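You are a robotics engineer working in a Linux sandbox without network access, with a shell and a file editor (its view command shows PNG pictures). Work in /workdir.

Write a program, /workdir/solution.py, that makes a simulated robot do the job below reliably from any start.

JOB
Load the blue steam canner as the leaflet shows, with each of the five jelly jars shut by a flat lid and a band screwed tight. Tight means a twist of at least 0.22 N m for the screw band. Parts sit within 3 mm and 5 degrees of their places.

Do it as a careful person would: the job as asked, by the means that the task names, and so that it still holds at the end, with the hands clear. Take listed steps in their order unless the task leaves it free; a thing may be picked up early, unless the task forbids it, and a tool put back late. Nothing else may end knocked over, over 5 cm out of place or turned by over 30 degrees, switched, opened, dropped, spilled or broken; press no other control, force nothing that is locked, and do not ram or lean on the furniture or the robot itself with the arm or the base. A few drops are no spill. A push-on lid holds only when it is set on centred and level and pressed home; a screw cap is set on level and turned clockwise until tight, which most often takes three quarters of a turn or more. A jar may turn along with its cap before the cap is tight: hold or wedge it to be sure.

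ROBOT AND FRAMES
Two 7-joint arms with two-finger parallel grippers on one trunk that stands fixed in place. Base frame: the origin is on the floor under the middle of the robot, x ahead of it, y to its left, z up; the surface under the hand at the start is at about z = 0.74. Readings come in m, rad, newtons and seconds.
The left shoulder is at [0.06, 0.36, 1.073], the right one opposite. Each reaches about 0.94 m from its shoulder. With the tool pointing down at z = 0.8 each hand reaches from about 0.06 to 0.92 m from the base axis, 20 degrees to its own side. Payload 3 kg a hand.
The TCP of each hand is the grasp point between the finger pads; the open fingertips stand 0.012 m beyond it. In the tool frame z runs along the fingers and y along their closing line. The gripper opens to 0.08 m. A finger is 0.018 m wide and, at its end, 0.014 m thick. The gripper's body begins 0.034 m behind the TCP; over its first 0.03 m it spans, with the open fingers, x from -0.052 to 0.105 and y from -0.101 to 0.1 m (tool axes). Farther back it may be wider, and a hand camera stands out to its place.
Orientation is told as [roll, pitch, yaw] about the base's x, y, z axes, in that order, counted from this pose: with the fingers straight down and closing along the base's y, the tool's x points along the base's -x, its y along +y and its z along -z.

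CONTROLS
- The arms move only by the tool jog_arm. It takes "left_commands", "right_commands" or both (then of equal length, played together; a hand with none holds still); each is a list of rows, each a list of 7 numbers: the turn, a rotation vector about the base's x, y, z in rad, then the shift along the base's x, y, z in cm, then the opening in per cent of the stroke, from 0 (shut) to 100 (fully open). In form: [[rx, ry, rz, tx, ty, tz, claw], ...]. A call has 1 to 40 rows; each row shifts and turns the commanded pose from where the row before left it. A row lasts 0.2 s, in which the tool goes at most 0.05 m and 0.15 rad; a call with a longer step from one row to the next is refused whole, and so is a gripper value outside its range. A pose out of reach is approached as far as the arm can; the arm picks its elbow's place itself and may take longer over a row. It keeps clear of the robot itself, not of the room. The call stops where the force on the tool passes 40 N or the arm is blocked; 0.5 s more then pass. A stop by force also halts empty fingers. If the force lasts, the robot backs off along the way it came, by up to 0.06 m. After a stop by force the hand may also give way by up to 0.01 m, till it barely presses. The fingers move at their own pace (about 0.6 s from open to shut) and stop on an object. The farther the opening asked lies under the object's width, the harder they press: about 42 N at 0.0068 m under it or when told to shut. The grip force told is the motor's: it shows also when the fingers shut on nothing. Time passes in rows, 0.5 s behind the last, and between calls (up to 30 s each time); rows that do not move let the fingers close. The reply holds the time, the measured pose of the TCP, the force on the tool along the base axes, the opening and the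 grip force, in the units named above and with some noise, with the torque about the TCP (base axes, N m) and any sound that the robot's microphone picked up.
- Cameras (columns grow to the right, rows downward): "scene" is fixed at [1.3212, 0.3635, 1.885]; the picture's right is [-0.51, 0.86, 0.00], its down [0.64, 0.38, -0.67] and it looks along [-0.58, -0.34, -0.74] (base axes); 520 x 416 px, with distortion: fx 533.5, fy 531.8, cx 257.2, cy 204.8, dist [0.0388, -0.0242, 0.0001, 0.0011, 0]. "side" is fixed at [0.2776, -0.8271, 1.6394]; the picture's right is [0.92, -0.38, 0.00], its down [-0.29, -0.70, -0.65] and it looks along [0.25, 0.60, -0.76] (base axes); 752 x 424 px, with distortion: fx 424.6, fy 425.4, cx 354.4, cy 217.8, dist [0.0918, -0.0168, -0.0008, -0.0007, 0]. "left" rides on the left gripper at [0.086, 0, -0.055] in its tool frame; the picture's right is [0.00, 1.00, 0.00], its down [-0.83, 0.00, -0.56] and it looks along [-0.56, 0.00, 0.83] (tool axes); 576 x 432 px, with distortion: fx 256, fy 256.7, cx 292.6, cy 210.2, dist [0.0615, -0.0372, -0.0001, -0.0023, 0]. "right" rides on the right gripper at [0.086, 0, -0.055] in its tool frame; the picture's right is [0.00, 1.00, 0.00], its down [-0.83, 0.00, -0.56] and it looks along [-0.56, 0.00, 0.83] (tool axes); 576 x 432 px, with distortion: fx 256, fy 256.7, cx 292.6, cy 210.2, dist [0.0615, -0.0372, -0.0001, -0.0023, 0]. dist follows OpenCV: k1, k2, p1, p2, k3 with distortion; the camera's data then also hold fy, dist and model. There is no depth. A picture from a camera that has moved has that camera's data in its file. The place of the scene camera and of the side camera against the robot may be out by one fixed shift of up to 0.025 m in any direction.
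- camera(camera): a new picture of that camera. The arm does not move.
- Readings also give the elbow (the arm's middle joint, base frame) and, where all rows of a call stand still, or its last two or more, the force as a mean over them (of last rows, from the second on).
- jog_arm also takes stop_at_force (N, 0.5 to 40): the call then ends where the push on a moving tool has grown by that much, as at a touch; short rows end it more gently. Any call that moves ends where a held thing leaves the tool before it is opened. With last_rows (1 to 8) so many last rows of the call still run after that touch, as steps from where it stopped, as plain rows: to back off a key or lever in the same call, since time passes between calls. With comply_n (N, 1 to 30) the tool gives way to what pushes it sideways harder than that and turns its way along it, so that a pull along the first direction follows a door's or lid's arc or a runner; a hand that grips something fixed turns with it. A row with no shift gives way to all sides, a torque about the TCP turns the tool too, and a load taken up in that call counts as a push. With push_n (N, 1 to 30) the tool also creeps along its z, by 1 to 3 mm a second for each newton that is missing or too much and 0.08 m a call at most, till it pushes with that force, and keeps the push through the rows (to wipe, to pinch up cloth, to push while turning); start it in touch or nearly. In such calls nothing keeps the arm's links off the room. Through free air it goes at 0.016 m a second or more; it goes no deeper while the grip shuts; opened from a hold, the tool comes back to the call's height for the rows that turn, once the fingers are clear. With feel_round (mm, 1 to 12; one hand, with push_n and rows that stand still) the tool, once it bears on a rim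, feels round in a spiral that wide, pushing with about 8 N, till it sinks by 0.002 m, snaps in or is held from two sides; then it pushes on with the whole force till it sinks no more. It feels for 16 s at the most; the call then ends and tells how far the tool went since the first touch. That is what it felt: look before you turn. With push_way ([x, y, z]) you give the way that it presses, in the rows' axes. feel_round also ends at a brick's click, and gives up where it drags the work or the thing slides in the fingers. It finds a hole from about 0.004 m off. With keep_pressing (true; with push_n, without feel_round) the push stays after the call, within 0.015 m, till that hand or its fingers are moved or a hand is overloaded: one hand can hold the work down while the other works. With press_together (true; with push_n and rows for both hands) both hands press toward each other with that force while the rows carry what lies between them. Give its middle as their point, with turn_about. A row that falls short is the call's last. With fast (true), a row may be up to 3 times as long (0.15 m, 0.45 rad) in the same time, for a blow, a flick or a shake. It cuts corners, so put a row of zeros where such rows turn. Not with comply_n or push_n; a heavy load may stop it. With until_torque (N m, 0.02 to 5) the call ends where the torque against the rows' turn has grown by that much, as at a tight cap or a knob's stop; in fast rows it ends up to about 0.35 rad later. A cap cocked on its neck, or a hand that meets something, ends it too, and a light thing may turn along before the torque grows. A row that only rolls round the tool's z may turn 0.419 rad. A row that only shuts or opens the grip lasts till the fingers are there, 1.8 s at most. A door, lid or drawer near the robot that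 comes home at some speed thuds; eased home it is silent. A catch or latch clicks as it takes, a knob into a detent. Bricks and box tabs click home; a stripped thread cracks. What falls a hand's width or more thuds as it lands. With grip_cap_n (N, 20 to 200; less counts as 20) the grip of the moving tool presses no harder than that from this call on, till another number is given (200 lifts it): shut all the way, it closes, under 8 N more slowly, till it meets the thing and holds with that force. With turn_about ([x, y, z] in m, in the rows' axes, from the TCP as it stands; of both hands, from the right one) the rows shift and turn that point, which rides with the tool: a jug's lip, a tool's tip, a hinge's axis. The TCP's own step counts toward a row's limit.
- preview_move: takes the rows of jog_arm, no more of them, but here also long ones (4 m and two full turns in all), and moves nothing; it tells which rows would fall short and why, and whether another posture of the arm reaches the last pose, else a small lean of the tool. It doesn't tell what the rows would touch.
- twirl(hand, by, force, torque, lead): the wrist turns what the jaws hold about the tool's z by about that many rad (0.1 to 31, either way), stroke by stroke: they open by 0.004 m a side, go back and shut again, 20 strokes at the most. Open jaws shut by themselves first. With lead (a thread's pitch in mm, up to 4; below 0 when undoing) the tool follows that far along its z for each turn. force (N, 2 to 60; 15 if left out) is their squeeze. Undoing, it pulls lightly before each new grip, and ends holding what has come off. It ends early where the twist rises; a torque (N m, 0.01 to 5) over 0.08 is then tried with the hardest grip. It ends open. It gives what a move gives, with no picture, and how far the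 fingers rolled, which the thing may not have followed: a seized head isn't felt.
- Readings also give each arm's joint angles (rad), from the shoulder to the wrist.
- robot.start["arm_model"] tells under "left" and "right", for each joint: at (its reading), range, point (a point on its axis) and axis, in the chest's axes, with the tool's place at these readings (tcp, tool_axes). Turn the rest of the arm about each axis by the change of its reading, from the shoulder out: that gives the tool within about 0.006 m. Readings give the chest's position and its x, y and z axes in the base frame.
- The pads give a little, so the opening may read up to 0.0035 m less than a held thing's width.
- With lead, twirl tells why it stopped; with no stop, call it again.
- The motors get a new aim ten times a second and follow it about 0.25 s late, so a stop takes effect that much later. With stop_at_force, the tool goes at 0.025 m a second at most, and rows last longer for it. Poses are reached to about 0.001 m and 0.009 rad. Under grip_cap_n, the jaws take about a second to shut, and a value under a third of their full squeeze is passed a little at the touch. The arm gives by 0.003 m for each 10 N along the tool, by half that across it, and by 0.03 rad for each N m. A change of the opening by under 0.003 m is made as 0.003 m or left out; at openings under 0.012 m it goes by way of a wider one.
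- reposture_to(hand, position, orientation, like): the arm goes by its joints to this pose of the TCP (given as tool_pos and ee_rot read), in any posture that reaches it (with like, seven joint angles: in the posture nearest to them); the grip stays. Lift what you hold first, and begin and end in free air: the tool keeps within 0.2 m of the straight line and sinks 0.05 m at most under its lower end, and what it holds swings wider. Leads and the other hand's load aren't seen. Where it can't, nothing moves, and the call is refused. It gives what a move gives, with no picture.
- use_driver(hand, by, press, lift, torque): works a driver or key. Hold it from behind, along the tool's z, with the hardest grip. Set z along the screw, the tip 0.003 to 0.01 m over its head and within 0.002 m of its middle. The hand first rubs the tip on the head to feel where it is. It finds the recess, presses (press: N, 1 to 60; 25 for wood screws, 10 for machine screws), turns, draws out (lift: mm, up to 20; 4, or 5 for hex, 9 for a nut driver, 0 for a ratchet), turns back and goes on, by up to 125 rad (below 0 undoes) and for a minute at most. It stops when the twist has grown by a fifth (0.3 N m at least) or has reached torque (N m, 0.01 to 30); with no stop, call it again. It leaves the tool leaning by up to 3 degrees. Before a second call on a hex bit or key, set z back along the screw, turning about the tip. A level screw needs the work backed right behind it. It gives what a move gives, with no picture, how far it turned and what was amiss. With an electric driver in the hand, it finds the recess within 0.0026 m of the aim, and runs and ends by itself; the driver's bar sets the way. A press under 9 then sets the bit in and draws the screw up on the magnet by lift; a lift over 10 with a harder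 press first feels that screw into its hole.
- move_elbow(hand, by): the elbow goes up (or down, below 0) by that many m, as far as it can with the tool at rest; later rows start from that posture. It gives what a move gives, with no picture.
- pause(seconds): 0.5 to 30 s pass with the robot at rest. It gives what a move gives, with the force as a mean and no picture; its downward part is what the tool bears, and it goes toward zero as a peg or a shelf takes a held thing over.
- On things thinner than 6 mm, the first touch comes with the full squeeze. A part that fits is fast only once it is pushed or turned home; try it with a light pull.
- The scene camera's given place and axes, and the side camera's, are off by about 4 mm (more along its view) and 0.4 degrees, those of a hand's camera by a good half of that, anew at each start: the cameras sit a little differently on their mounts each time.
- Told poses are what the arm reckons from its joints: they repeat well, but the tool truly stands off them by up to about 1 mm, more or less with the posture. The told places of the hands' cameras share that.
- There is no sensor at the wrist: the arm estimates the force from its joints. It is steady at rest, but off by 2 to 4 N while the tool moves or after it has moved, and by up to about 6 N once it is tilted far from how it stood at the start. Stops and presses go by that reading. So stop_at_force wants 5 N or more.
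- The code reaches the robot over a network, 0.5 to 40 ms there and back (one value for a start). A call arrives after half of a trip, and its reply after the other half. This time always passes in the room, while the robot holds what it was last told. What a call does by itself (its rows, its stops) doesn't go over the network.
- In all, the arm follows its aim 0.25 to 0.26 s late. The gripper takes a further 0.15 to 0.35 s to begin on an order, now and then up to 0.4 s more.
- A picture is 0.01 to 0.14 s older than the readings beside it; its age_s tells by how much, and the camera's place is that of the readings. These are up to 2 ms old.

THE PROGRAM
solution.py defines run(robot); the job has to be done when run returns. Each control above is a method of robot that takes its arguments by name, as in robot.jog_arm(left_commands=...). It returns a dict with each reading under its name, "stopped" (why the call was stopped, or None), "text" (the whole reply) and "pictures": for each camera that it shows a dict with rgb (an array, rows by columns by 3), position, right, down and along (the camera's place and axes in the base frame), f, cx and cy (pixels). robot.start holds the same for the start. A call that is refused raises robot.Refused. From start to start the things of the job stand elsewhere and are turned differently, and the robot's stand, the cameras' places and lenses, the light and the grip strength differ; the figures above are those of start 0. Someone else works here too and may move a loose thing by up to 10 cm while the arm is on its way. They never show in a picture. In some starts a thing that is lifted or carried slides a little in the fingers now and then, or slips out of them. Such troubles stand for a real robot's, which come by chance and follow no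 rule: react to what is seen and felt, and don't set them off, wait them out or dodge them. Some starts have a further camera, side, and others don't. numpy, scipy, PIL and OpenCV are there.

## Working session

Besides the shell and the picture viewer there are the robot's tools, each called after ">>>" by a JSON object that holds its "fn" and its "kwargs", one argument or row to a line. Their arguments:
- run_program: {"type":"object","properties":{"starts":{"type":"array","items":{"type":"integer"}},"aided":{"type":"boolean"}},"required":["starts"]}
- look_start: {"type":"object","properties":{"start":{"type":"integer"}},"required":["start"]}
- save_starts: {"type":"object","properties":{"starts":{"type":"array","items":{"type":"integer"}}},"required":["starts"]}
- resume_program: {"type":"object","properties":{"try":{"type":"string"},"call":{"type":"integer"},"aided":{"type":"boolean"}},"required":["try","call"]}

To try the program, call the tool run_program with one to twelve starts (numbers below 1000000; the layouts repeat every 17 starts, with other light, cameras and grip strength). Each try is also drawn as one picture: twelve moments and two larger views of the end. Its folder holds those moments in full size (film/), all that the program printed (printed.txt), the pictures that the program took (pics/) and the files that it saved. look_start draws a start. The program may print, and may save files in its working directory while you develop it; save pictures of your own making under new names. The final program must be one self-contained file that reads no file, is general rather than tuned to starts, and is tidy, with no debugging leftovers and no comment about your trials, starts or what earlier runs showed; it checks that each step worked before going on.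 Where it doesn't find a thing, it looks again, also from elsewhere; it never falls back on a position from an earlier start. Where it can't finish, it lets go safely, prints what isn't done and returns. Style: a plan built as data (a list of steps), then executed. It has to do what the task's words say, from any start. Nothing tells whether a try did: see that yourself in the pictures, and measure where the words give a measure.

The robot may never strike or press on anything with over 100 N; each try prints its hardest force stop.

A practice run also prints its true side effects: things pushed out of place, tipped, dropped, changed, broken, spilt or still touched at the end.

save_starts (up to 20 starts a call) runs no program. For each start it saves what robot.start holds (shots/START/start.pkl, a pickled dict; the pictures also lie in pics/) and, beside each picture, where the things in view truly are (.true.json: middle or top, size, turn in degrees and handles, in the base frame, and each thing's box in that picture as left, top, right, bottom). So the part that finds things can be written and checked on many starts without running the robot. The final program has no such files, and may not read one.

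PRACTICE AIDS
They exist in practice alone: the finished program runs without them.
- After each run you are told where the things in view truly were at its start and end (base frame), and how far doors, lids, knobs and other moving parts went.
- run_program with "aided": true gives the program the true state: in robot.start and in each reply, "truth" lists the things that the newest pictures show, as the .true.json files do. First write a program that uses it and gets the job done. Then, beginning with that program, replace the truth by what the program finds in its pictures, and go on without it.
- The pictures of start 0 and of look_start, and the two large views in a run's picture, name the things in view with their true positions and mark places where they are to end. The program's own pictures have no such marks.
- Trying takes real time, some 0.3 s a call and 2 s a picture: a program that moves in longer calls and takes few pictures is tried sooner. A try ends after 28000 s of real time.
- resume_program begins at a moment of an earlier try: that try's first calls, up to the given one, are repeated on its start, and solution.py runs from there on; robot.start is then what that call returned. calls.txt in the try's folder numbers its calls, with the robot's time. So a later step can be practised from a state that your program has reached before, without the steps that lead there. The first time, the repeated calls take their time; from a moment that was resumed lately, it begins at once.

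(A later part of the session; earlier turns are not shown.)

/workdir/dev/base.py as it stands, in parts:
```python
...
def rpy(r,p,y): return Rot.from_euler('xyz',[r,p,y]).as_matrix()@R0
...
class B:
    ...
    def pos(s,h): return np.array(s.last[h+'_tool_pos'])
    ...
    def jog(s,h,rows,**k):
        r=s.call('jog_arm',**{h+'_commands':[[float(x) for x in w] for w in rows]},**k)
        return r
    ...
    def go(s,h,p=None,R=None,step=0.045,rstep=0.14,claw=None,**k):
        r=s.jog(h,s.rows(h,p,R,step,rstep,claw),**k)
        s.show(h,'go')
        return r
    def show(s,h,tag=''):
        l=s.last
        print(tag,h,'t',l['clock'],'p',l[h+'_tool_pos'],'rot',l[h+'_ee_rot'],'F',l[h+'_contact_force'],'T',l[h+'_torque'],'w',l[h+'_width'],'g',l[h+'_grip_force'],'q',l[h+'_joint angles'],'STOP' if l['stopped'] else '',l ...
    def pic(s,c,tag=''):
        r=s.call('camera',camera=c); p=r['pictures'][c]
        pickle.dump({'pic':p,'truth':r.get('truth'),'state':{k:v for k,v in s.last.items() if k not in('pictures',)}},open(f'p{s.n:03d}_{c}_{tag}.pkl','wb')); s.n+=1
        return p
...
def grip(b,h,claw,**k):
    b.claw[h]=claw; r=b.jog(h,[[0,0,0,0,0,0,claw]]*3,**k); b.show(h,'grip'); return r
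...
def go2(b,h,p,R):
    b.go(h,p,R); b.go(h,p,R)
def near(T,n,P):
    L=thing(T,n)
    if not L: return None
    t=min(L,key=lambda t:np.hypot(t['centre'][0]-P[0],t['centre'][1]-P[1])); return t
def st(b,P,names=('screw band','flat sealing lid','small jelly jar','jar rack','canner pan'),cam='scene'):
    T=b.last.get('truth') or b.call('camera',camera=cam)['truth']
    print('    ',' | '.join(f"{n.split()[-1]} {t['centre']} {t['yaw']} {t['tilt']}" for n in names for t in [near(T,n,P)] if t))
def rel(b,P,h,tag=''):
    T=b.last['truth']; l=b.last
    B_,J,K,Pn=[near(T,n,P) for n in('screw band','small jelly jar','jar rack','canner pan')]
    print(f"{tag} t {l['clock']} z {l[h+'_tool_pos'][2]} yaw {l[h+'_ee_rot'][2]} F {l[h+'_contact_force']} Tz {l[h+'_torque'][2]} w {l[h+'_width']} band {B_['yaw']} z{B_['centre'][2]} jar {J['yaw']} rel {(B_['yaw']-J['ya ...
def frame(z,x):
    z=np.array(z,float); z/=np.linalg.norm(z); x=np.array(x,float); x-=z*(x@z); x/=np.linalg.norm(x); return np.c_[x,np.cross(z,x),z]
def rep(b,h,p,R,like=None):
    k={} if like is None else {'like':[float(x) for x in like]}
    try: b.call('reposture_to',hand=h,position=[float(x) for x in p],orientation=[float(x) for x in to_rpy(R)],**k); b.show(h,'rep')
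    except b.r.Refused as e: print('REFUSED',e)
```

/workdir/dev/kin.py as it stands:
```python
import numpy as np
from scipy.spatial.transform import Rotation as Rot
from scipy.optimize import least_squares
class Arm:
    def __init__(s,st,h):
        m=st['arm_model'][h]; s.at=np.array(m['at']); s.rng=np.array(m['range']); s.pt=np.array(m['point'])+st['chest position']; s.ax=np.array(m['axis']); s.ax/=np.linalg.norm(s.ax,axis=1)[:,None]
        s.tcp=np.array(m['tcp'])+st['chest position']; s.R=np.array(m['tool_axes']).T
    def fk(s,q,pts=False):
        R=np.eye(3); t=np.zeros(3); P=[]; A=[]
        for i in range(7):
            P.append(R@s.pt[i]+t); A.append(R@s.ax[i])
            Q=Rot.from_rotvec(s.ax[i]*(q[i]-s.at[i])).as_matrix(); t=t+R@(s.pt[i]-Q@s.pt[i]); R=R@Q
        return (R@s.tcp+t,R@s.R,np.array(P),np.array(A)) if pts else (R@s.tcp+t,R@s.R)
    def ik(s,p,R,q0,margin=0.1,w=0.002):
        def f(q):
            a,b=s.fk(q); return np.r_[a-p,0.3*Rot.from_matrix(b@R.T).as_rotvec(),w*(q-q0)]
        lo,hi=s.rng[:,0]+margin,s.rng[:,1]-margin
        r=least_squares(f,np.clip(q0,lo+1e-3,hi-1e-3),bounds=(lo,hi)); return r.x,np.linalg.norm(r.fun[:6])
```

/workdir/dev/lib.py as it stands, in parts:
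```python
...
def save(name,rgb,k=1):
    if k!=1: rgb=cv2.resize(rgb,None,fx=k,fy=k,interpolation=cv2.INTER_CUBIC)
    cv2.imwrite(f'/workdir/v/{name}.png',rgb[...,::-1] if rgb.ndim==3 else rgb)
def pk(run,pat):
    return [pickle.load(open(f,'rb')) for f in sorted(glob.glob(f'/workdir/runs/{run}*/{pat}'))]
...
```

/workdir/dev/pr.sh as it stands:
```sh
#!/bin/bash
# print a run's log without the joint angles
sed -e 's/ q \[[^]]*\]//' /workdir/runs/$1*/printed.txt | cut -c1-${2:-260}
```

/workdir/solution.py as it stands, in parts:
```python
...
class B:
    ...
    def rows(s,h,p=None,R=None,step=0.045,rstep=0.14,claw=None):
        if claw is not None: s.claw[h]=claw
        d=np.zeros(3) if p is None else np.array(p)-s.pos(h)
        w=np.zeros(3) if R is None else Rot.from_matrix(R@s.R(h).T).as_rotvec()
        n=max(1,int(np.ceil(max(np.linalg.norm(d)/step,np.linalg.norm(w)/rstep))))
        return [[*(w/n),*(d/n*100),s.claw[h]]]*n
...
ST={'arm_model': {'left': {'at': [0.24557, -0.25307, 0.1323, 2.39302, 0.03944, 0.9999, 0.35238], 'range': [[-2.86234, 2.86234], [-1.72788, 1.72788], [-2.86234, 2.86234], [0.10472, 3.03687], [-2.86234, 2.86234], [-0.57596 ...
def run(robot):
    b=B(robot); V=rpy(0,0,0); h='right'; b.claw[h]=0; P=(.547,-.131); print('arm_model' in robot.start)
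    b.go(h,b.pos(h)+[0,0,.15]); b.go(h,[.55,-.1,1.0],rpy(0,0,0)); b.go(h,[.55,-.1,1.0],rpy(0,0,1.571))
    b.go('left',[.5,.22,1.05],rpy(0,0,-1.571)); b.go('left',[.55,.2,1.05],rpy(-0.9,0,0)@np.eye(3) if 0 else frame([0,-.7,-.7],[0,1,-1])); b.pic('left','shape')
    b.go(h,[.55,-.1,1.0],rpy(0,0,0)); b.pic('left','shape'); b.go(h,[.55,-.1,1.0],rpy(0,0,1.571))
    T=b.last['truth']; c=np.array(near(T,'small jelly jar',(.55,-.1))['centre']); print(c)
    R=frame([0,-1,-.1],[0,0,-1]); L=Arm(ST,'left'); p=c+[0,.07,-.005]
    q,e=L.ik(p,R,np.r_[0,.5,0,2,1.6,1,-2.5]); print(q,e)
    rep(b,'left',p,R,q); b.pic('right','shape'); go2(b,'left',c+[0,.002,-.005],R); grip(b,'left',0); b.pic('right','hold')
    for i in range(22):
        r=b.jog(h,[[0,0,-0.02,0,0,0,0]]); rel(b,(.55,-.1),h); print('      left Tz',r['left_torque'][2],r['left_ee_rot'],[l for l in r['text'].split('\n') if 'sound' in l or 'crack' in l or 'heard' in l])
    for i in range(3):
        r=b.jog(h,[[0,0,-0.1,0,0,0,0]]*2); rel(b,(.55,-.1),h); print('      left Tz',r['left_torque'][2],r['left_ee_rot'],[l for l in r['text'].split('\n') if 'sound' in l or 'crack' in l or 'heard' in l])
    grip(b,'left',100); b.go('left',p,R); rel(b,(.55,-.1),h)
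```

View /workdir/v/a.png

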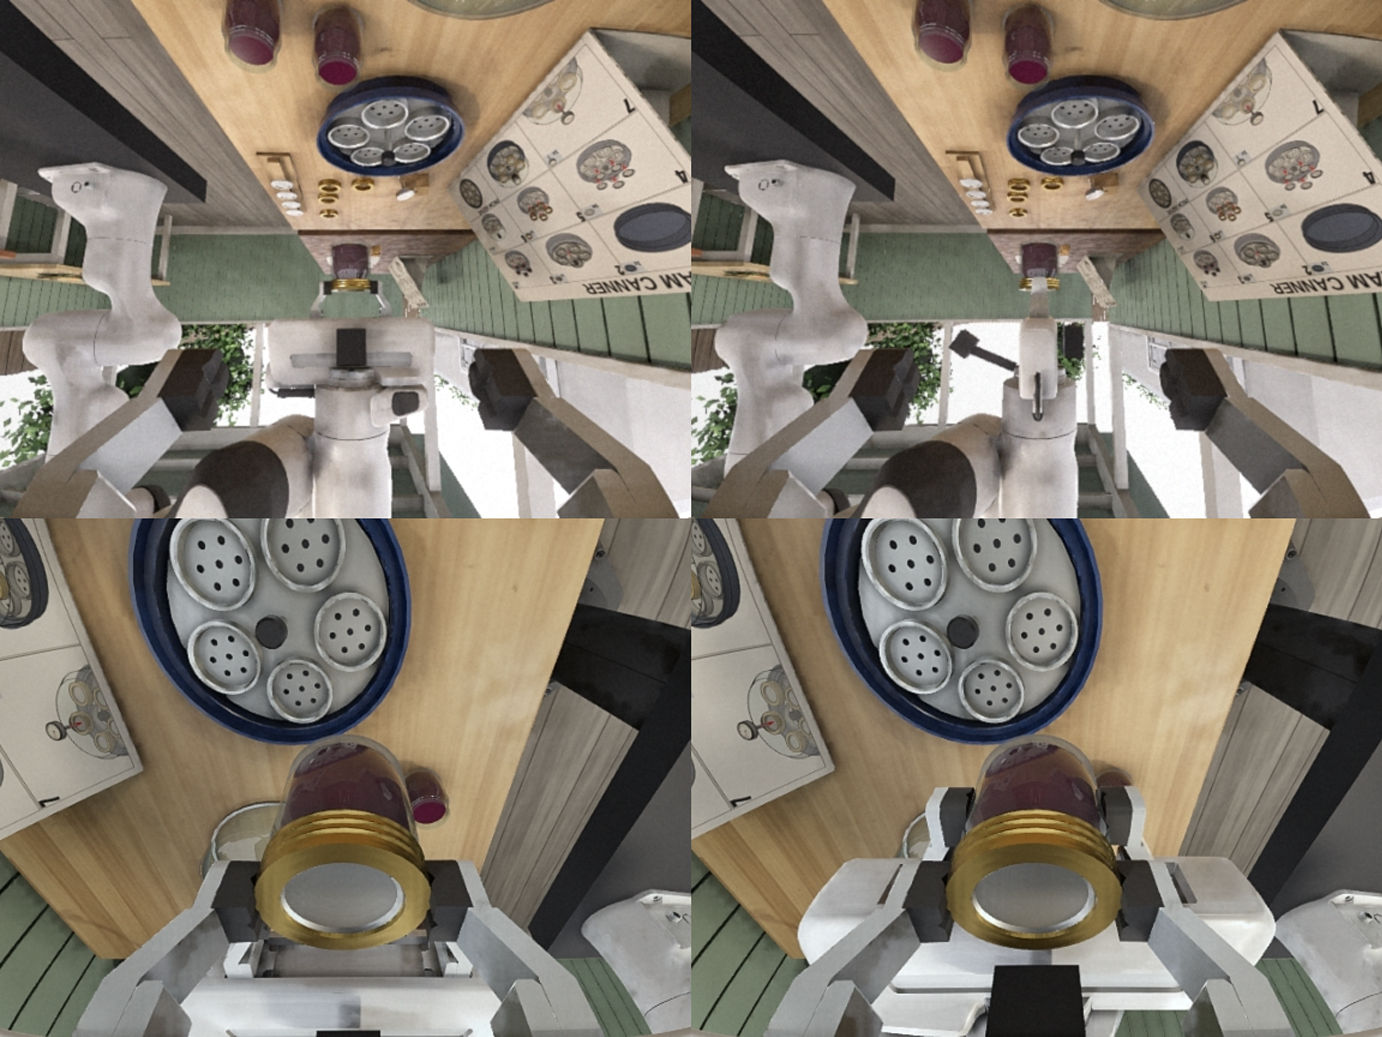

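```bash
cd /workdir; cat dev/base.py dev/kin.py > solution.py; cat >> solution.py <<'E'
def run(robot):
    b=B(robot); V=rpy(0,0,0); h='right'; b.claw[h]=0; P=(.547,-.131); ST=robot.start
    grip(b,h,75); b.go(h,b.pos(h)+[0,0,.05]); b.go(h,None,rpy(0,0,0.6)); go2(b,h,[.608,-.138,.85],rpy(0,0,0.6)); grip(b,h,35)
    b.go(h,[.608,-.138,.80],rpy(0,0,0.6)); grip(b,h,0); b.go(h,None,rpy(0,0,0.6-1.25)); grip(b,h,35); b.go(h,b.pos(h)+[0,0,.06]); grip(b,h,75)
    T=b.last['truth']; st(b,(.6,-.08)); c=np.array(near(T,'screw band',(.6,-.08))['centre']); P=c[:2]
    k=np.array(near(T,'jar rack',P)['centre']); d=c-k; d[2]=0; d/=np.linalg.norm(d)
    Rt=frame([0,0,-1],-d); b.go(h,[*P,.86],rpy(0,0,.8)); go2(b,h,[*P,.84],Rt); b.go(h,[*P,.8185],Rt); grip(b,h,0)
    al=np.radians(8); R=frame(-d*np.cos(al)-[0,0,np.sin(al)],[0,0,1]); L=Arm(ST,'left'); p=np.r_[P,.793]+d*.033
    q,e=L.ik(p+d*.06+[0,0,.1],R,np.r_[0.1,.97,.41,1.7,1.63,.93,.47]); print(q,e)
    b.go('left',[.5,.15,1.0],claw=38)
    rep(b,'left',p+d*.06+[0,0,.1],R,q); go2(b,'left',p+d*.04,R); b.pic('left','near'); b.pic('side','near')
    print(b.r.preview_move(left_commands=[[0,0,0,*(-d*.5),38]]*12)['text'])
    b.jog(h,[[0,0,0,0,0,0,0]]*3,push_n=15,keep_pressing=True); b.show(h)
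    b.jog('left',[[0,0,0,*(-d*.25),38]]*20,stop_at_force=6); b.show('left'); b.show(h); st(b,P); b.pic('left','near'); b.pic('side','near')
    b.jog('left',[[0,0,0,0,0,0,38]]*4,push_n=20,keep_pressing=True); b.show('left'); b.show(h); st(b,P)
    for i in range(12):
        r=b.jog(h,[[0,0,-0.025,0,0,0,0]]); rel(b,P,h); print('      left',r['left_contact_force'],r['left_torque'])
    st(b,P)
E
```

```text
(no output)
```

>>> {"fn": "resume_program", "kwargs": {
  "try": "005_start0",
  "call": 166,
  "aided": true
}}

```text
start 0: the program ran to its end; ended at 260 s after 41 calls; force stops 2, the hardest at 70 N; side effects: jc band is still touched; jc dome is still touched; picture: runs/008_start0/film.png
truly, at the start (base frame, m): canner pan middle [0.609, -0.138, 0.759], turned -89.0 degrees; jar rack middle [0.646, -0.52, 0.771], turned -168.0 degrees; small jelly jar middle [0.412, 0.363, 0.769], turned -88.0 degrees; flat sealing lid middle [0.407, -0.259, 0.76], turned -92.0 degrees; small jelly jar middle [0.399, 0.278, 0.769], turned -5.0 degrees; flat sealing lid middle [0.404, -0.322, 0.76], turned -92.0 degrees; small jelly jar middle [0.462, 0.051, 0.769], turned -67.0 degrees; flat sealing lid middle [0.401, -0.385, 0.76], turned -92.0 degrees; small jelly jar middle [0.422, -0.073, 0.769], turned -3.0 degrees; flat sealing lid middle [0.399, -0.448, 0.76], turned -92.0 degrees; small jelly jar middle [0.538, 0.025, 0.769], turned -93.0 degrees; flat sealing lid middle [0.396, -0.511, 0.76], turned -92.0 degrees; glass canner dome middle [0.65, 0.179, 0.787], turned 5.0 degrees; dial thermometer middle [0.662, -0.328, 0.763], turned 0.0 degrees; screw band middle [0.496, -0.287, 0.746], turned -86.0 degrees; screw band middle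 [0.502, -0.366, 0.746], turned -88.0 degrees
truly, at the end (base frame, m): canner pan middle [0.609, -0.138, 0.759], turned -90.0 degrees; jar rack middle [0.609, -0.138, 0.775], turned 119.0 degrees; small jelly jar middle [0.412, 0.363, 0.769], turned -88.0 degrees; flat sealing lid middle [0.598, -0.078, 0.813], turned -176.0 degrees; small jelly jar middle [0.399, 0.278, 0.769], turned -5.0 degrees; flat sealing lid middle [0.404, -0.322, 0.76], turned -92.0 degrees; small jelly jar middle [0.462, 0.051, 0.769], turned -67.0 degrees; flat sealing lid middle [0.401, -0.385, 0.76], turned -92.0 degrees; small jelly jar middle [0.598, -0.079, 0.784], turned -3.0 degrees; flat sealing lid middle [0.399, -0.448, 0.76], turned -92.0 degrees; small jelly jar middle [0.538, 0.025, 0.769], turned -93.0 degrees; flat sealing lid middle [0.396, -0.511, 0.76], turned -92.0 degrees; glass canner dome middle [0.654, 0.178, 0.787], turned 5.0 degrees; dial thermometer middle [0.662, -0.328, 0.763], turned 0.0 degrees; screw band middle [0.598, -0.079, 0.81], turned 128.0 degrees; screw band middle [0.502, -0.366, 0.746], turned -88.0 degrees
0.284, 1.991, 0.269, 0.602, -1.438]  
     band [0.598, -0.079, 0.81] 144.0 0 | lid [0.598, -0.078, 0.813] -159.0 0 | jar [0.598, -0.079, 0.784] 13.0 0 | rack [0.608, -0.138, 0.775] 119.0 0 | pan [0.609, -0.138, 0.759] -90.0 0
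 t 251.4 z 0.818 yaw 1.718 F [-2.6, -3.4, 16.4] Tz 0.11 w 0.0508 band 143.0 z0.81 jar 12.0 rel 131.0 rack 119.0 pan -90.0 
      left [-1.1, 4.4, -0.4] [-0.33, -0.11, -0.19]
 t 252.2 z 0.818 yaw 1.695 F [-2.7, -1.3, 14.9] Tz 0.2 w 0.0508 band 141.0 z0.81 jar 11.0 rel 130.0 rack 119.0 pan -90.0 
      left [-1.4, 4.5, -1.0] [-0.33, -0.08, -0.22]
 t 252.9 z 0.818 yaw 1.672 F [-2.8, -0.6, 15.2] Tz 0.17 w 0.0508 band 140.0 z0.81 jar 9.0 rel 131.0 rack 119.0 pan -90.0 
      left [-1.3, 4.5, -1.0] [-0.32, -0.07, -0.23]
 t 253.7 z 0.818 yaw 1.649 F [-3.2, -1.0, 14.9] Tz 0.18 w 0.0508 band 139.0 z0.81 jar 8.0 rel 131.0 rack 119.0 pan -90.0 
      left [-1.3, 4.4, -1.0] [-0.34, -0.09, -0.26]
 t 254.4 z 0.818 yaw 1.626 F [-3.4, -0.8, 15.2] Tz 0.14 w 0.0508 band 138.0 z0.81 jar 7.0 rel 131.0 rack 119.0 pan -90.0 
      left [-1.2, 4.4, -1.1] [-0.34, -0.08, -0.25]
 t 255.2 z 0.8179 yaw 1.6 F [-2.7, -0.7, 15.0] Tz 0.17 w 0.0508 band 136.0 z0.81 jar 5.0 rel 131.0 rack 119.0 pan -90.0 
      left [-1.3, 4.4, -1.0] [-0.33, -0.08, -0.24]
 t 256.0 z 0.8179 yaw 1.574 F [-3.3, -1.7, 16.1] Tz 0.13 w 0.0508 band 135.0 z0.81 jar 4.0 rel 131.0 rack 119.0 pan -90.0 
      left [-1.3, 4.4, -1.0] [-0.33, -0.08, -0.25]
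 t 256.7 z 0.8179 yaw 1.552 F [-2.9, -1.3, 15.7] Tz 0.16 w 0.0508 band 133.0 z0.81 jar 2.0 rel 131.0 rack 119.0 pan -90.0 
      left [-1.4, 4.4, -1.0] [-0.33, -0.09, -0.24]
 t 257.6 z 0.8179 yaw 1.524 F [-3.1, -1.5, 15.2] Tz 0.16 w 0.0508 band 132.0 z0.81 jar 1.0 rel 131.0 rack 119.0 pan -90.0 
      left [-1.4, 4.4, -1.1] [-0.33, -0.09, -0.25]
 t 258.3 z 0.8179 yaw 1.497 F [-2.6, -1.0, 16.0] Tz 0.08 w 0.0508 band 130.0 z0.81 jar -1.0 rel 131.0 rack 119.0 pan -90.0 
      left [-1.3, 4.4, -0.9] [-0.32, -0.1, -0.26]
 t 259.1 z 0.8179 yaw 1.475 F [-2.8, -0.9, 15.7] Tz 0.18 w 0.0508 band 129.0 z0.81 jar -2.0 rel 131.0 rack 119.0 pan -90.0 
      left [-1.3, 4.5, -0.9] [-0.32, -0.08, -0.25]
 t 259.8 z 0.8179 yaw 1.452 F [-3.0, -0.7, 16.5] Tz 0.19 w 0.0508 band 128.0 z0.81 jar -3.0 rel 131.0 rack 119.0 pan -90.0 
      left [-1.4, 4.5, -1.0] [-0.32, -0.09, -0.24]
     band [0.598, -0.079, 0.81] 128.0 0 | lid [0.598, -0.078, 0.813] -176.0 0 | jar [0.598, -0.079, 0.784] -3.0 0 | rack [0.609, -0.138, 0.775] 119.0 0 | pan [0.609, -0.138, 0.759] -90.0 0
```

```bash
cd /workdir; dev/pr.sh 008 300 | grep -v '^go r' | head -32; cd dev;  python3 -c "
from lib import *
P=[d['pic']['rgb'] for d in pk('008','p*.pkl')]
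save('a',np.hstack([P[2][:424],cv2.resize(P[3][100:312,250:500],None,fx=2,fy=2)]),1.3)"
```

```text
grip right t 214.1 p [0.5495, -0.1305, 0.8161] rot [-0.001, 0.002, -1.546] F [0.9, -1.1, -0.5] T [0.13, 0.25, 0.09] w 0.0601 g 0.0  
grip right t 222.3 p [0.6077, -0.1379, 0.8499] rot [-0.003, -0.005, 0.599] F [0.3, -0.5, -0.7] T [-0.06, 0.07, 0.08] w 0.0281 g 0.1  
grip right t 224.8 p [0.6082, -0.1385, 0.8001] rot [-0.002, -0.002, 0.6] F [1.3, -1.7, 0.9] T [0.41, 0.38, 0.13] w 0.0215 g 42.0  
grip right t 228.7 p [0.6088, -0.1384, 0.8001] rot [0.0, -0.002, -0.649] F [0.2, -0.3, -1.3] T [-0.02, 0.1, 0.06] w 0.0277 g 0.1  
grip right t 231.3 p [0.6081, -0.1387, 0.8609] rot [0.0, -0.002, -0.649] F [-0.1, -0.7, -1.2] T [0.11, 0.1, 0.15] w 0.0597 g 0.1  
     band [0.598, -0.079, 0.81] 144.0 0 | lid [0.597, -0.079, 0.813] -159.0 0 | jar [0.598, -0.079, 0.784] 13.0 0 | rack [0.608, -0.138, 0.775] 119.0 0 | pan [0.609, -0.138, 0.759] -90.0 0
grip right t 239.6 p [0.5968, -0.0792, 0.8181] rot [-0.005, 0.003, 1.744] F [0.5, -0.8, 0.5] T [0.03, 0.3, 0.1] w 0.0508 g 41.9  
[-0.08301859  0.58859917  0.45424518  2.11484577  1.84744742  1.02474524
  0.38247936] 1.4642555410700695e-05
go left t 241.2 p [0.5001, 0.1502, 0.9997] rot [-0.002, -0.002, -0.003] F [0.6, -0.8, 2.4] T [0.07, 0.07, -0.17] w 0.0304 g 0.1  
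rep left t 244.4 p [0.5826, 0.0124, 0.8928] rot [-0.007, 1.431, 1.735] F [-1.4, 3.8, -1.5] T [-0.42, -0.24, -0.15] w 0.0304 g 0.0  
go left t 245.7 p [0.5882, -0.0011, 0.8255] rot [-0.084, 1.421, 1.654] F [-0.6, 4.6, -2.3] T [-0.66, -0.26, -0.06] w 0.0304 g 0.0 STOP stopped in row 3 (left hand): the force on the tool passed its limit at 70 N (the readings are from after the stop); the commanded pose is now the measured one
go left t 246.6 p [0.5907, -0.0019, 0.8217] rot [-0.124, 1.374, 1.625] F [1.4, 3.6, 2.3] T [0.0, -0.07, -0.33] w 0.0304 g 0.1 STOP stopped in row 1 (left hand): the force on the tool passed its limit at 48 N (the readings are from after the stop); the commanded pose is now the measured one
every row is in reach
 right t 247.8 p [0.5979, -0.0786, 0.818] rot [-0.005, 0.002, 1.742] F [-2.7, -3.3, 15.7] T [-0.02, 0.35, 0.1] w 0.0508 g 41.7  
 left t 248.9 p [0.5912, -0.0031, 0.8217] rot [-0.122, 1.394, 1.629] F [-0.4, 3.2, -0.9] T [-0.25, -0.13, -0.04] w 0.0304 g 0.1 STOP stopped in row 3 (left hand): the force on the tool changed by as much as was asked; the commanded pose now lies on the row's line, as far along as the tool got
 right t 248.9 p [0.5979, -0.0785, 0.818] rot [-0.005, 0.002, 1.742] F [-2.7, -3.1, 15.4] T [-0.03, 0.38, 0.09] w 0.0508 g 42.3 STOP stopped in row 3 (left hand): the force on the tool changed by as much as was asked; the commanded pose now lies on the row's line, as far along as the tool got
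     band [0.598, -0.079, 0.81] 144.0 0 | lid [0.598, -0.078, 0.813] -159.0 0 | jar [0.598, -0.079, 0.784] 13.0 0 | rack [0.608, -0.138, 0.775] 119.0 0 | pan [0.609, -0.138, 0.759] -90.0 0
 left t 250.3 p [0.5933, -0.019, 0.819] rot [-0.126, 1.396, 1.625] F [-1.8, 5.2, 0.3] T [-0.36, -0.09, -0.23] w 0.0304 g 0.0  
 right t 250.3 p [0.5979, -0.0785, 0.818] rot [-0.005, 0.002, 1.742] F [-2.6, -2.8, 15.6] T [-0.02, 0.37, 0.09] w 0.0508 g 42.4  
     band [0.598, -0.079, 0.81] 144.0 0 | lid [0.598, -0.078, 0.813] -159.0 0 | jar [0.598, -0.079, 0.784] 13.0 0 | rack [0.608, -0.138, 0.775] 119.0 0 | pan [0.609, -0.138, 0.759] -90.0 0
 t 251.4 z 0.818 yaw 1.718 F [-2.6, -3.4, 16.4] Tz 0.11 w 0.0508 band 143.0 z0.81 jar 12.0 rel 131.0 rack 119.0 pan -90.0 
      left [-1.1, 4.4, -0.4] [-0.33, -0.11, -0.19]
 t 252.2 z 0.818 yaw 1.695 F [-2.7, -1.3, 14.9] Tz 0.2 w 0.0508 band 141.0 z0.81 jar 11.0 rel 130.0 rack 119.0 pan -90.0 
      left [-1.4, 4.5, -1.0] [-0.33, -0.08, -0.22]
 t 252.9 z 0.818 yaw 1.672 F [-2.8, -0.6, 15.2] Tz 0.17 w 0.0508 band 140.0 z0.81 jar 9.0 rel 131.0 rack 119.0 pan -90.0 
      left [-1.3, 4.5, -1.0] [-0.32, -0.07, -0.23]
 t 253.7 z 0.818 yaw 1.649 F [-3.2, -1.0, 14.9] Tz 0.18 w 0.0508 band 139.0 z0.81 jar 8.0 rel 131.0 rack 119.0 pan -90.0 
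      left [-1.3, 4.4, -1.0] [-0.34, -0.09, -0.26]
 t 254.4 z 0.818 yaw 1.626 F [-3.4, -0.8, 15.2] Tz 0.14 w 0.0508 band 138.0 z0.81 jar 7.0 rel 131.0 rack 119.0 pan -90.0 
      left [-1.2, 4.4, -1.1] [-0.34, -0.08, -0.25]
 t 255.2 z 0.8179 yaw 1.6 F [-2.7, -0.7, 15.0] Tz 0.17 w 0.0508 band 136.0 z0.81 jar 5.0 rel 131.0 rack 119.0 pan -90.0 
```

View /workdir/v/a.png

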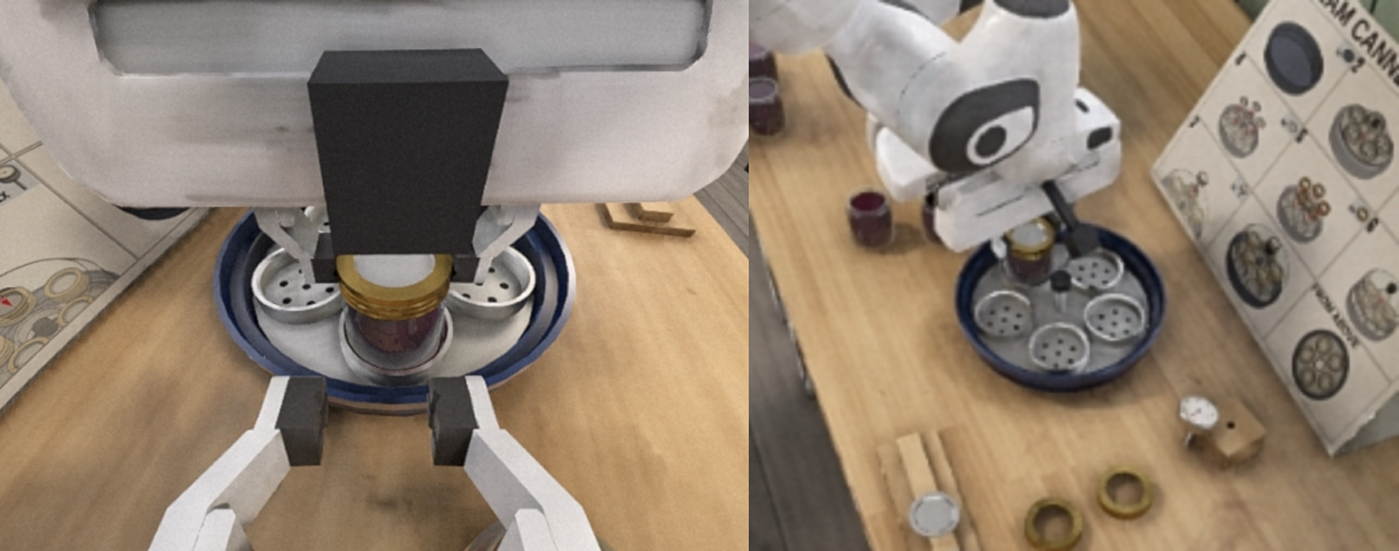

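```bash
cd /workdir
cat > dev/motion.py <<'E'
import numpy as np
import cv2
from scipy.spatial.transform import Rotation

TABLE = 0.74
UP = np.array([0.0, 0.0, 1.0])
TOOL_DOWN = np.diag([-1.0, 1.0, -1.0])
SIDE = {"left": 1.0, "right": -1.0}


def unit(v):
    v = np.asarray(v, float)
    return v / np.linalg.norm(v, axis=-1, keepdims=True)


def turn(vector):
    return Rotation.from_rotvec(vector).as_matrix()


def heading(angle):
    return np.array([np.cos(angle), np.sin(angle), 0.0])


def wrap(angle):
    return (angle + np.pi) % (2 * np.pi) - np.pi


def at(xy, z):
    return np.array([xy[0], xy[1], z], float)


def attitude(yaw, lean=0.0):
    """Tool axes: turned by yaw, the fingers leaning by lean towards the side away from the camera."""
    return turn(yaw * UP) @ turn([0, -lean, 0]) @ TOOL_DOWN


def yaw_of(axes):
    """The turn about the vertical that is left of these tool axes once they are set upright."""
    x, y, z, w = Rotation.from_matrix(axes @ TOOL_DOWN).as_quat()
    return wrap(2 * np.arctan2(z, w))


class Trouble(Exception):
    """A step went wrong and has to be looked at again."""


class Arm:
    """One arm: its readings, its reach and its motions."""

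    def __init__(self, rig, name):
        self.rig, self.name, self.side = rig, name, SIDE[name]
        model = rig.state["arm_model"][name]
        self.shoulder = np.array(model["point"][0]) + rig.state["chest position"]
        self.claw = min(100.0, self.width / 0.0008)
        self.sync()

    def read(self, key):
        return np.array(self.rig.state[f"{self.name}_{key}"], float)

    pos = property(lambda self: self.read("tool_pos"))
    width = property(lambda self: float(self.read("width")))
    axes = property(lambda self: Rotation.from_euler("xyz", self.read("ee_rot")).as_matrix() @ TOOL_DOWN)

    def sync(self):
        self.aim, self.aim_axes = self.pos, self.axes

    def bearing(self, point):
        return np.arctan2(point[1] - self.shoulder[1], point[0] - self.shoulder[0])

    def wrist_roll(self, point, yaw):
        """How far from the middle of its range this yaw puts the last joint."""
        return wrap(yaw - self.bearing(point) + self.side * 0.785)

    def stretch(self, point, axes):
        """Distance from the shoulder to the wrist."""
        fingers = axes[:, 2]
        flange = point - 0.207 * fingers - self.shoulder
        along = flange @ fingers
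        return np.hypot(along, np.linalg.norm(flange - along * fingers) - 0.088)

    def reaches(self, point, axes):
        return self.stretch(point, axes) < 0.708 and abs(self.wrist_roll(point, yaw_of(axes))) < 2.6

    def rows_to(self, point, axes, step, spin):
        point = self.aim if point is None else np.asarray(point, float)
        axes = self.aim_axes if axes is None else axes
        yaw0, yaw1 = yaw_of(self.aim_axes), yaw_of(axes)
        sweep = (self.wrist_roll(point, yaw1) + self.bearing(point)
                 - self.wrist_roll(self.aim, yaw0) - self.bearing(self.aim))
        start = turn(-yaw0 * UP) @ self.aim_axes
        tip = Rotation.from_matrix(turn(-yaw1 * UP) @ axes @ start.T).as_rotvec()
        count = int(max(np.linalg.norm(point - self.aim) / step, (abs(sweep) + np.linalg.norm(tip)) / spin)) + 1
        poses = [turn((yaw0 + sweep * s) * UP) @ turn(tip * s) @ start for s in np.linspace(0, 1, count + 1)]
        shift = (point - self.aim) * 100 / count
        return [[*Rotation.from_matrix(b @ a.T).as_rotvec(), *shift, self.claw] for a, b in zip(poses, poses[1:])]

    def jog(self, rows, **options):
        for first in range(0, len(rows), 40):
            part = [[float(v) for v in row] for row in rows[first:first + 40]]
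            stopped = self.rig.call("jog_arm", **{f"{self.name}_commands": part}, **options)["stopped"]
            if stopped or "push_n" in options:
                self.sync()
                if stopped:
                    return stopped
            else:
                for row in part:
                    self.aim = self.aim + np.array(row[3:6]) / 100
                    self.aim_axes = turn(row[:3]) @ self.aim_axes
        return None

    def move(self, point=None, axes=None, opening=None, step=0.045, spin=0.145, **options):
        if opening is not None:
            self.claw = min(100.0, opening / 0.0008)
        return self.jog(self.rows_to(point, axes, step, spin), **options)

    def grip(self, opening):
        self.claw = min(100.0, opening / 0.0008)
        return self.jog([[0, 0, 0, 0, 0, 0, self.claw]])


class Rig:
    """The robot and its newest readings."""

    def __init__(self, robot):
        self.robot, self.state = robot, dict(robot.start)
        self.arms = {name: Arm(self, name) for name in SIDE}

    def call(self, control, **arguments):
        reply = getattr(self.robot, control)(**arguments)
        self.state.update(reply)
        return reply
E
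cat dev/motion.py > solution.py; cat >> solution.py <<'E'
import pickle, time
def run(robot):
    rig=Rig(robot); L,R=rig.arms['left'],rig.arms['right']; n=[0]
    call0=rig.call; prev={}
    def call(c,**k):
        r=call0(c,**k)
        if r.get('stopped') and c!='camera' and 'as much as was asked' not in r['stopped']: print('  STOP',rig.state['clock'],r['stopped'])
        for l in r['text'].split('\n'):
            if any(w in l for w in('sound','hear','thud','click','crack')): print('  SOUND',rig.state['clock'],l)
        return r
    rig.call=call
    def T(name): return [t for t in rig.state['truth'] if t['name']==name]
    idx=lambda name,i:np.array(T(name)[i]['centre'])
    def pic(a,tag):
        r=rig.call('camera',camera=a.name)
        pickle.dump({'pic':r['pictures'][a.name],'truth':r['truth'],'state':{k:v for k,v in rig.state.items() if k not in('pictures','arm_model')}},open(f'p{n[0]:03d}_{a.name}_{tag}.pkl','wb')); n[0]+=1
    def snap(tag):
        now=[(t['name'],np.array(t['centre']),t['tilt']) for t in rig.state['truth']]
        old=prev.get('x')
        if old and len(old)==len(now):
            for (a,p,t0),(b,q,t1) in zip(old,now):
                if a==b and np.linalg.norm(p-q)>0.004: print('   moved',tag,rig.state['clock'],a,p,q,t1)
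        prev['x']=now
    snap('')
    pan=idx('canner pan',0)
    def park(a): a.move(at(a.aim,max(a.aim[2],0.97))); a.move([0.42,a.side*0.42,1.05],attitude(0))
    for a in (R,L):
        a.move([min(pan[0]-0.16,.6),pan[1]+a.side*0.27,1.06],attitude(0,-0.26)); pic(a,'survey')
        a.move([min(pan[0]-0.02,.66),pan[1]+a.side*0.33,1.06],attitude(0,-0.1)); pic(a,'survey')
        park(a)
    snap('survey')
    def lean_for(a,pts,most=0.6):
        for lean in np.arange(0,most,0.03):
            if all(a.stretch(p+[0,0,dz],attitude(a.bearing(p),lean))<0.706 for p in pts for dz in(0,.08)): return lean
    def carry(a,name,i,gz,opening,target,high,yaw=None,most=0.6):
        c=idx(name,i); lean=lean_for(a,[c+[0,0,gz],target],most)
        if lean is None: print('skip',name,i); return
        y0=a.bearing(c) if yaw is None else yaw
        if lean>0 and name=='small jelly jar': y0-=np.pi; lean=-lean
        A=attitude(y0,lean); B=attitude(y0-(a.bearing(c) if yaw is None else yaw)+a.bearing(target),lean)
        a.move(at(a.aim,max(high,a.aim[2]))); a.move(at(c,high),A,opening); snap('way')
        for _ in range(3):
            c=idx(name,i); a.move(c+[0,0,gz+0.05],A); pic(a,name.split()[-1]+'_look'); snap('look')
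            if np.linalg.norm(c-idx(name,i))<0.003: break
        a.move(c+[0,0,gz],A,stop_at_force=8,step=0.005); a.grip(0); snap('grasp')
        def inhand(tag):
            t=T(name)[i]; print(f'  {tag} t',rig.state['clock'],'w',a.width,'off',(1000*(np.array(t['centre'])-a.pos)).round(1),'tilt',t['tilt'])
        print(name,i,a.name,'lean',round(lean,2)); inhand('grip')
        s=a.move(at(c,high),A); inhand('lift')
        s=s or a.move(at(target,high),B); inhand('carry')
        if not s: pic(a,name.split()[-1]+'_held')
        if not s:
            s=a.move(target+[0,0,0.03],B); inhand('hover'); pic(a,name.split()[-1]+'_hover')
        if not s:
            o=idx(name,i)-a.pos; a.move(target+[-o[0],-o[1],0.03],B)
            a.move(a.aim-[0,0,0.04],B,stop_at_force=6,step=0.004); inhand('touch'); print('   dz',round(1000*(a.pos[2]-target[2]),1))
        else: pic(a,'slip')
        a.grip(opening); a.move(a.aim+[0,0,0.06]); pic(a,name.split()[-1]+'_done'); t=T(name)[i]; print('   end',t['centre'],t['tilt'],'err',(1000*(np.array(t['centre'])-target)[:2]).round(1))
        prev['x']=None; snap('')
        return True
    carry(R,'jar rack',0,0.025,0.05,at(idx('canner pan',0),0.800),0.88); park(R)
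    def pockets():
        t=T('jar rack')[0]; return [np.array(t['centre'])+0.06*heading(np.radians(t['yaw']-18+72*k)) for k in range(5)]
    order=sorted(range(5),key=lambda k:-np.linalg.norm((pockets()[k]-L.shoulder)[:2]))
    jars=sorted(range(5),key=lambda i:idx('small jelly jar',i)[0]); done=[]
    for k,i in zip(order,jars):
        if carry(L,'small jelly jar',i,0.016,0.066,at(pockets()[k],0.800),0.90,most=0.45): done.append(i)
    park(L)
    lids=0
    for i in done:
        j=idx('small jelly jar',i)
        if abs(j[2]-0.784)<0.002 and carry(R,'flat sealing lid',lids,0.009,0.062,at(j,0.822),0.87,yaw=np.radians(T('flat sealing lid')[lids]['yaw'])%np.pi,most=0.01): lids+=1
    park(R)
    carry(L,'glass canner dome',0,0.040,0.06,at(idx('canner pan',0),0.855),0.93)
    park(L); print('real',time.time())
E
```

```text
(no output)
```

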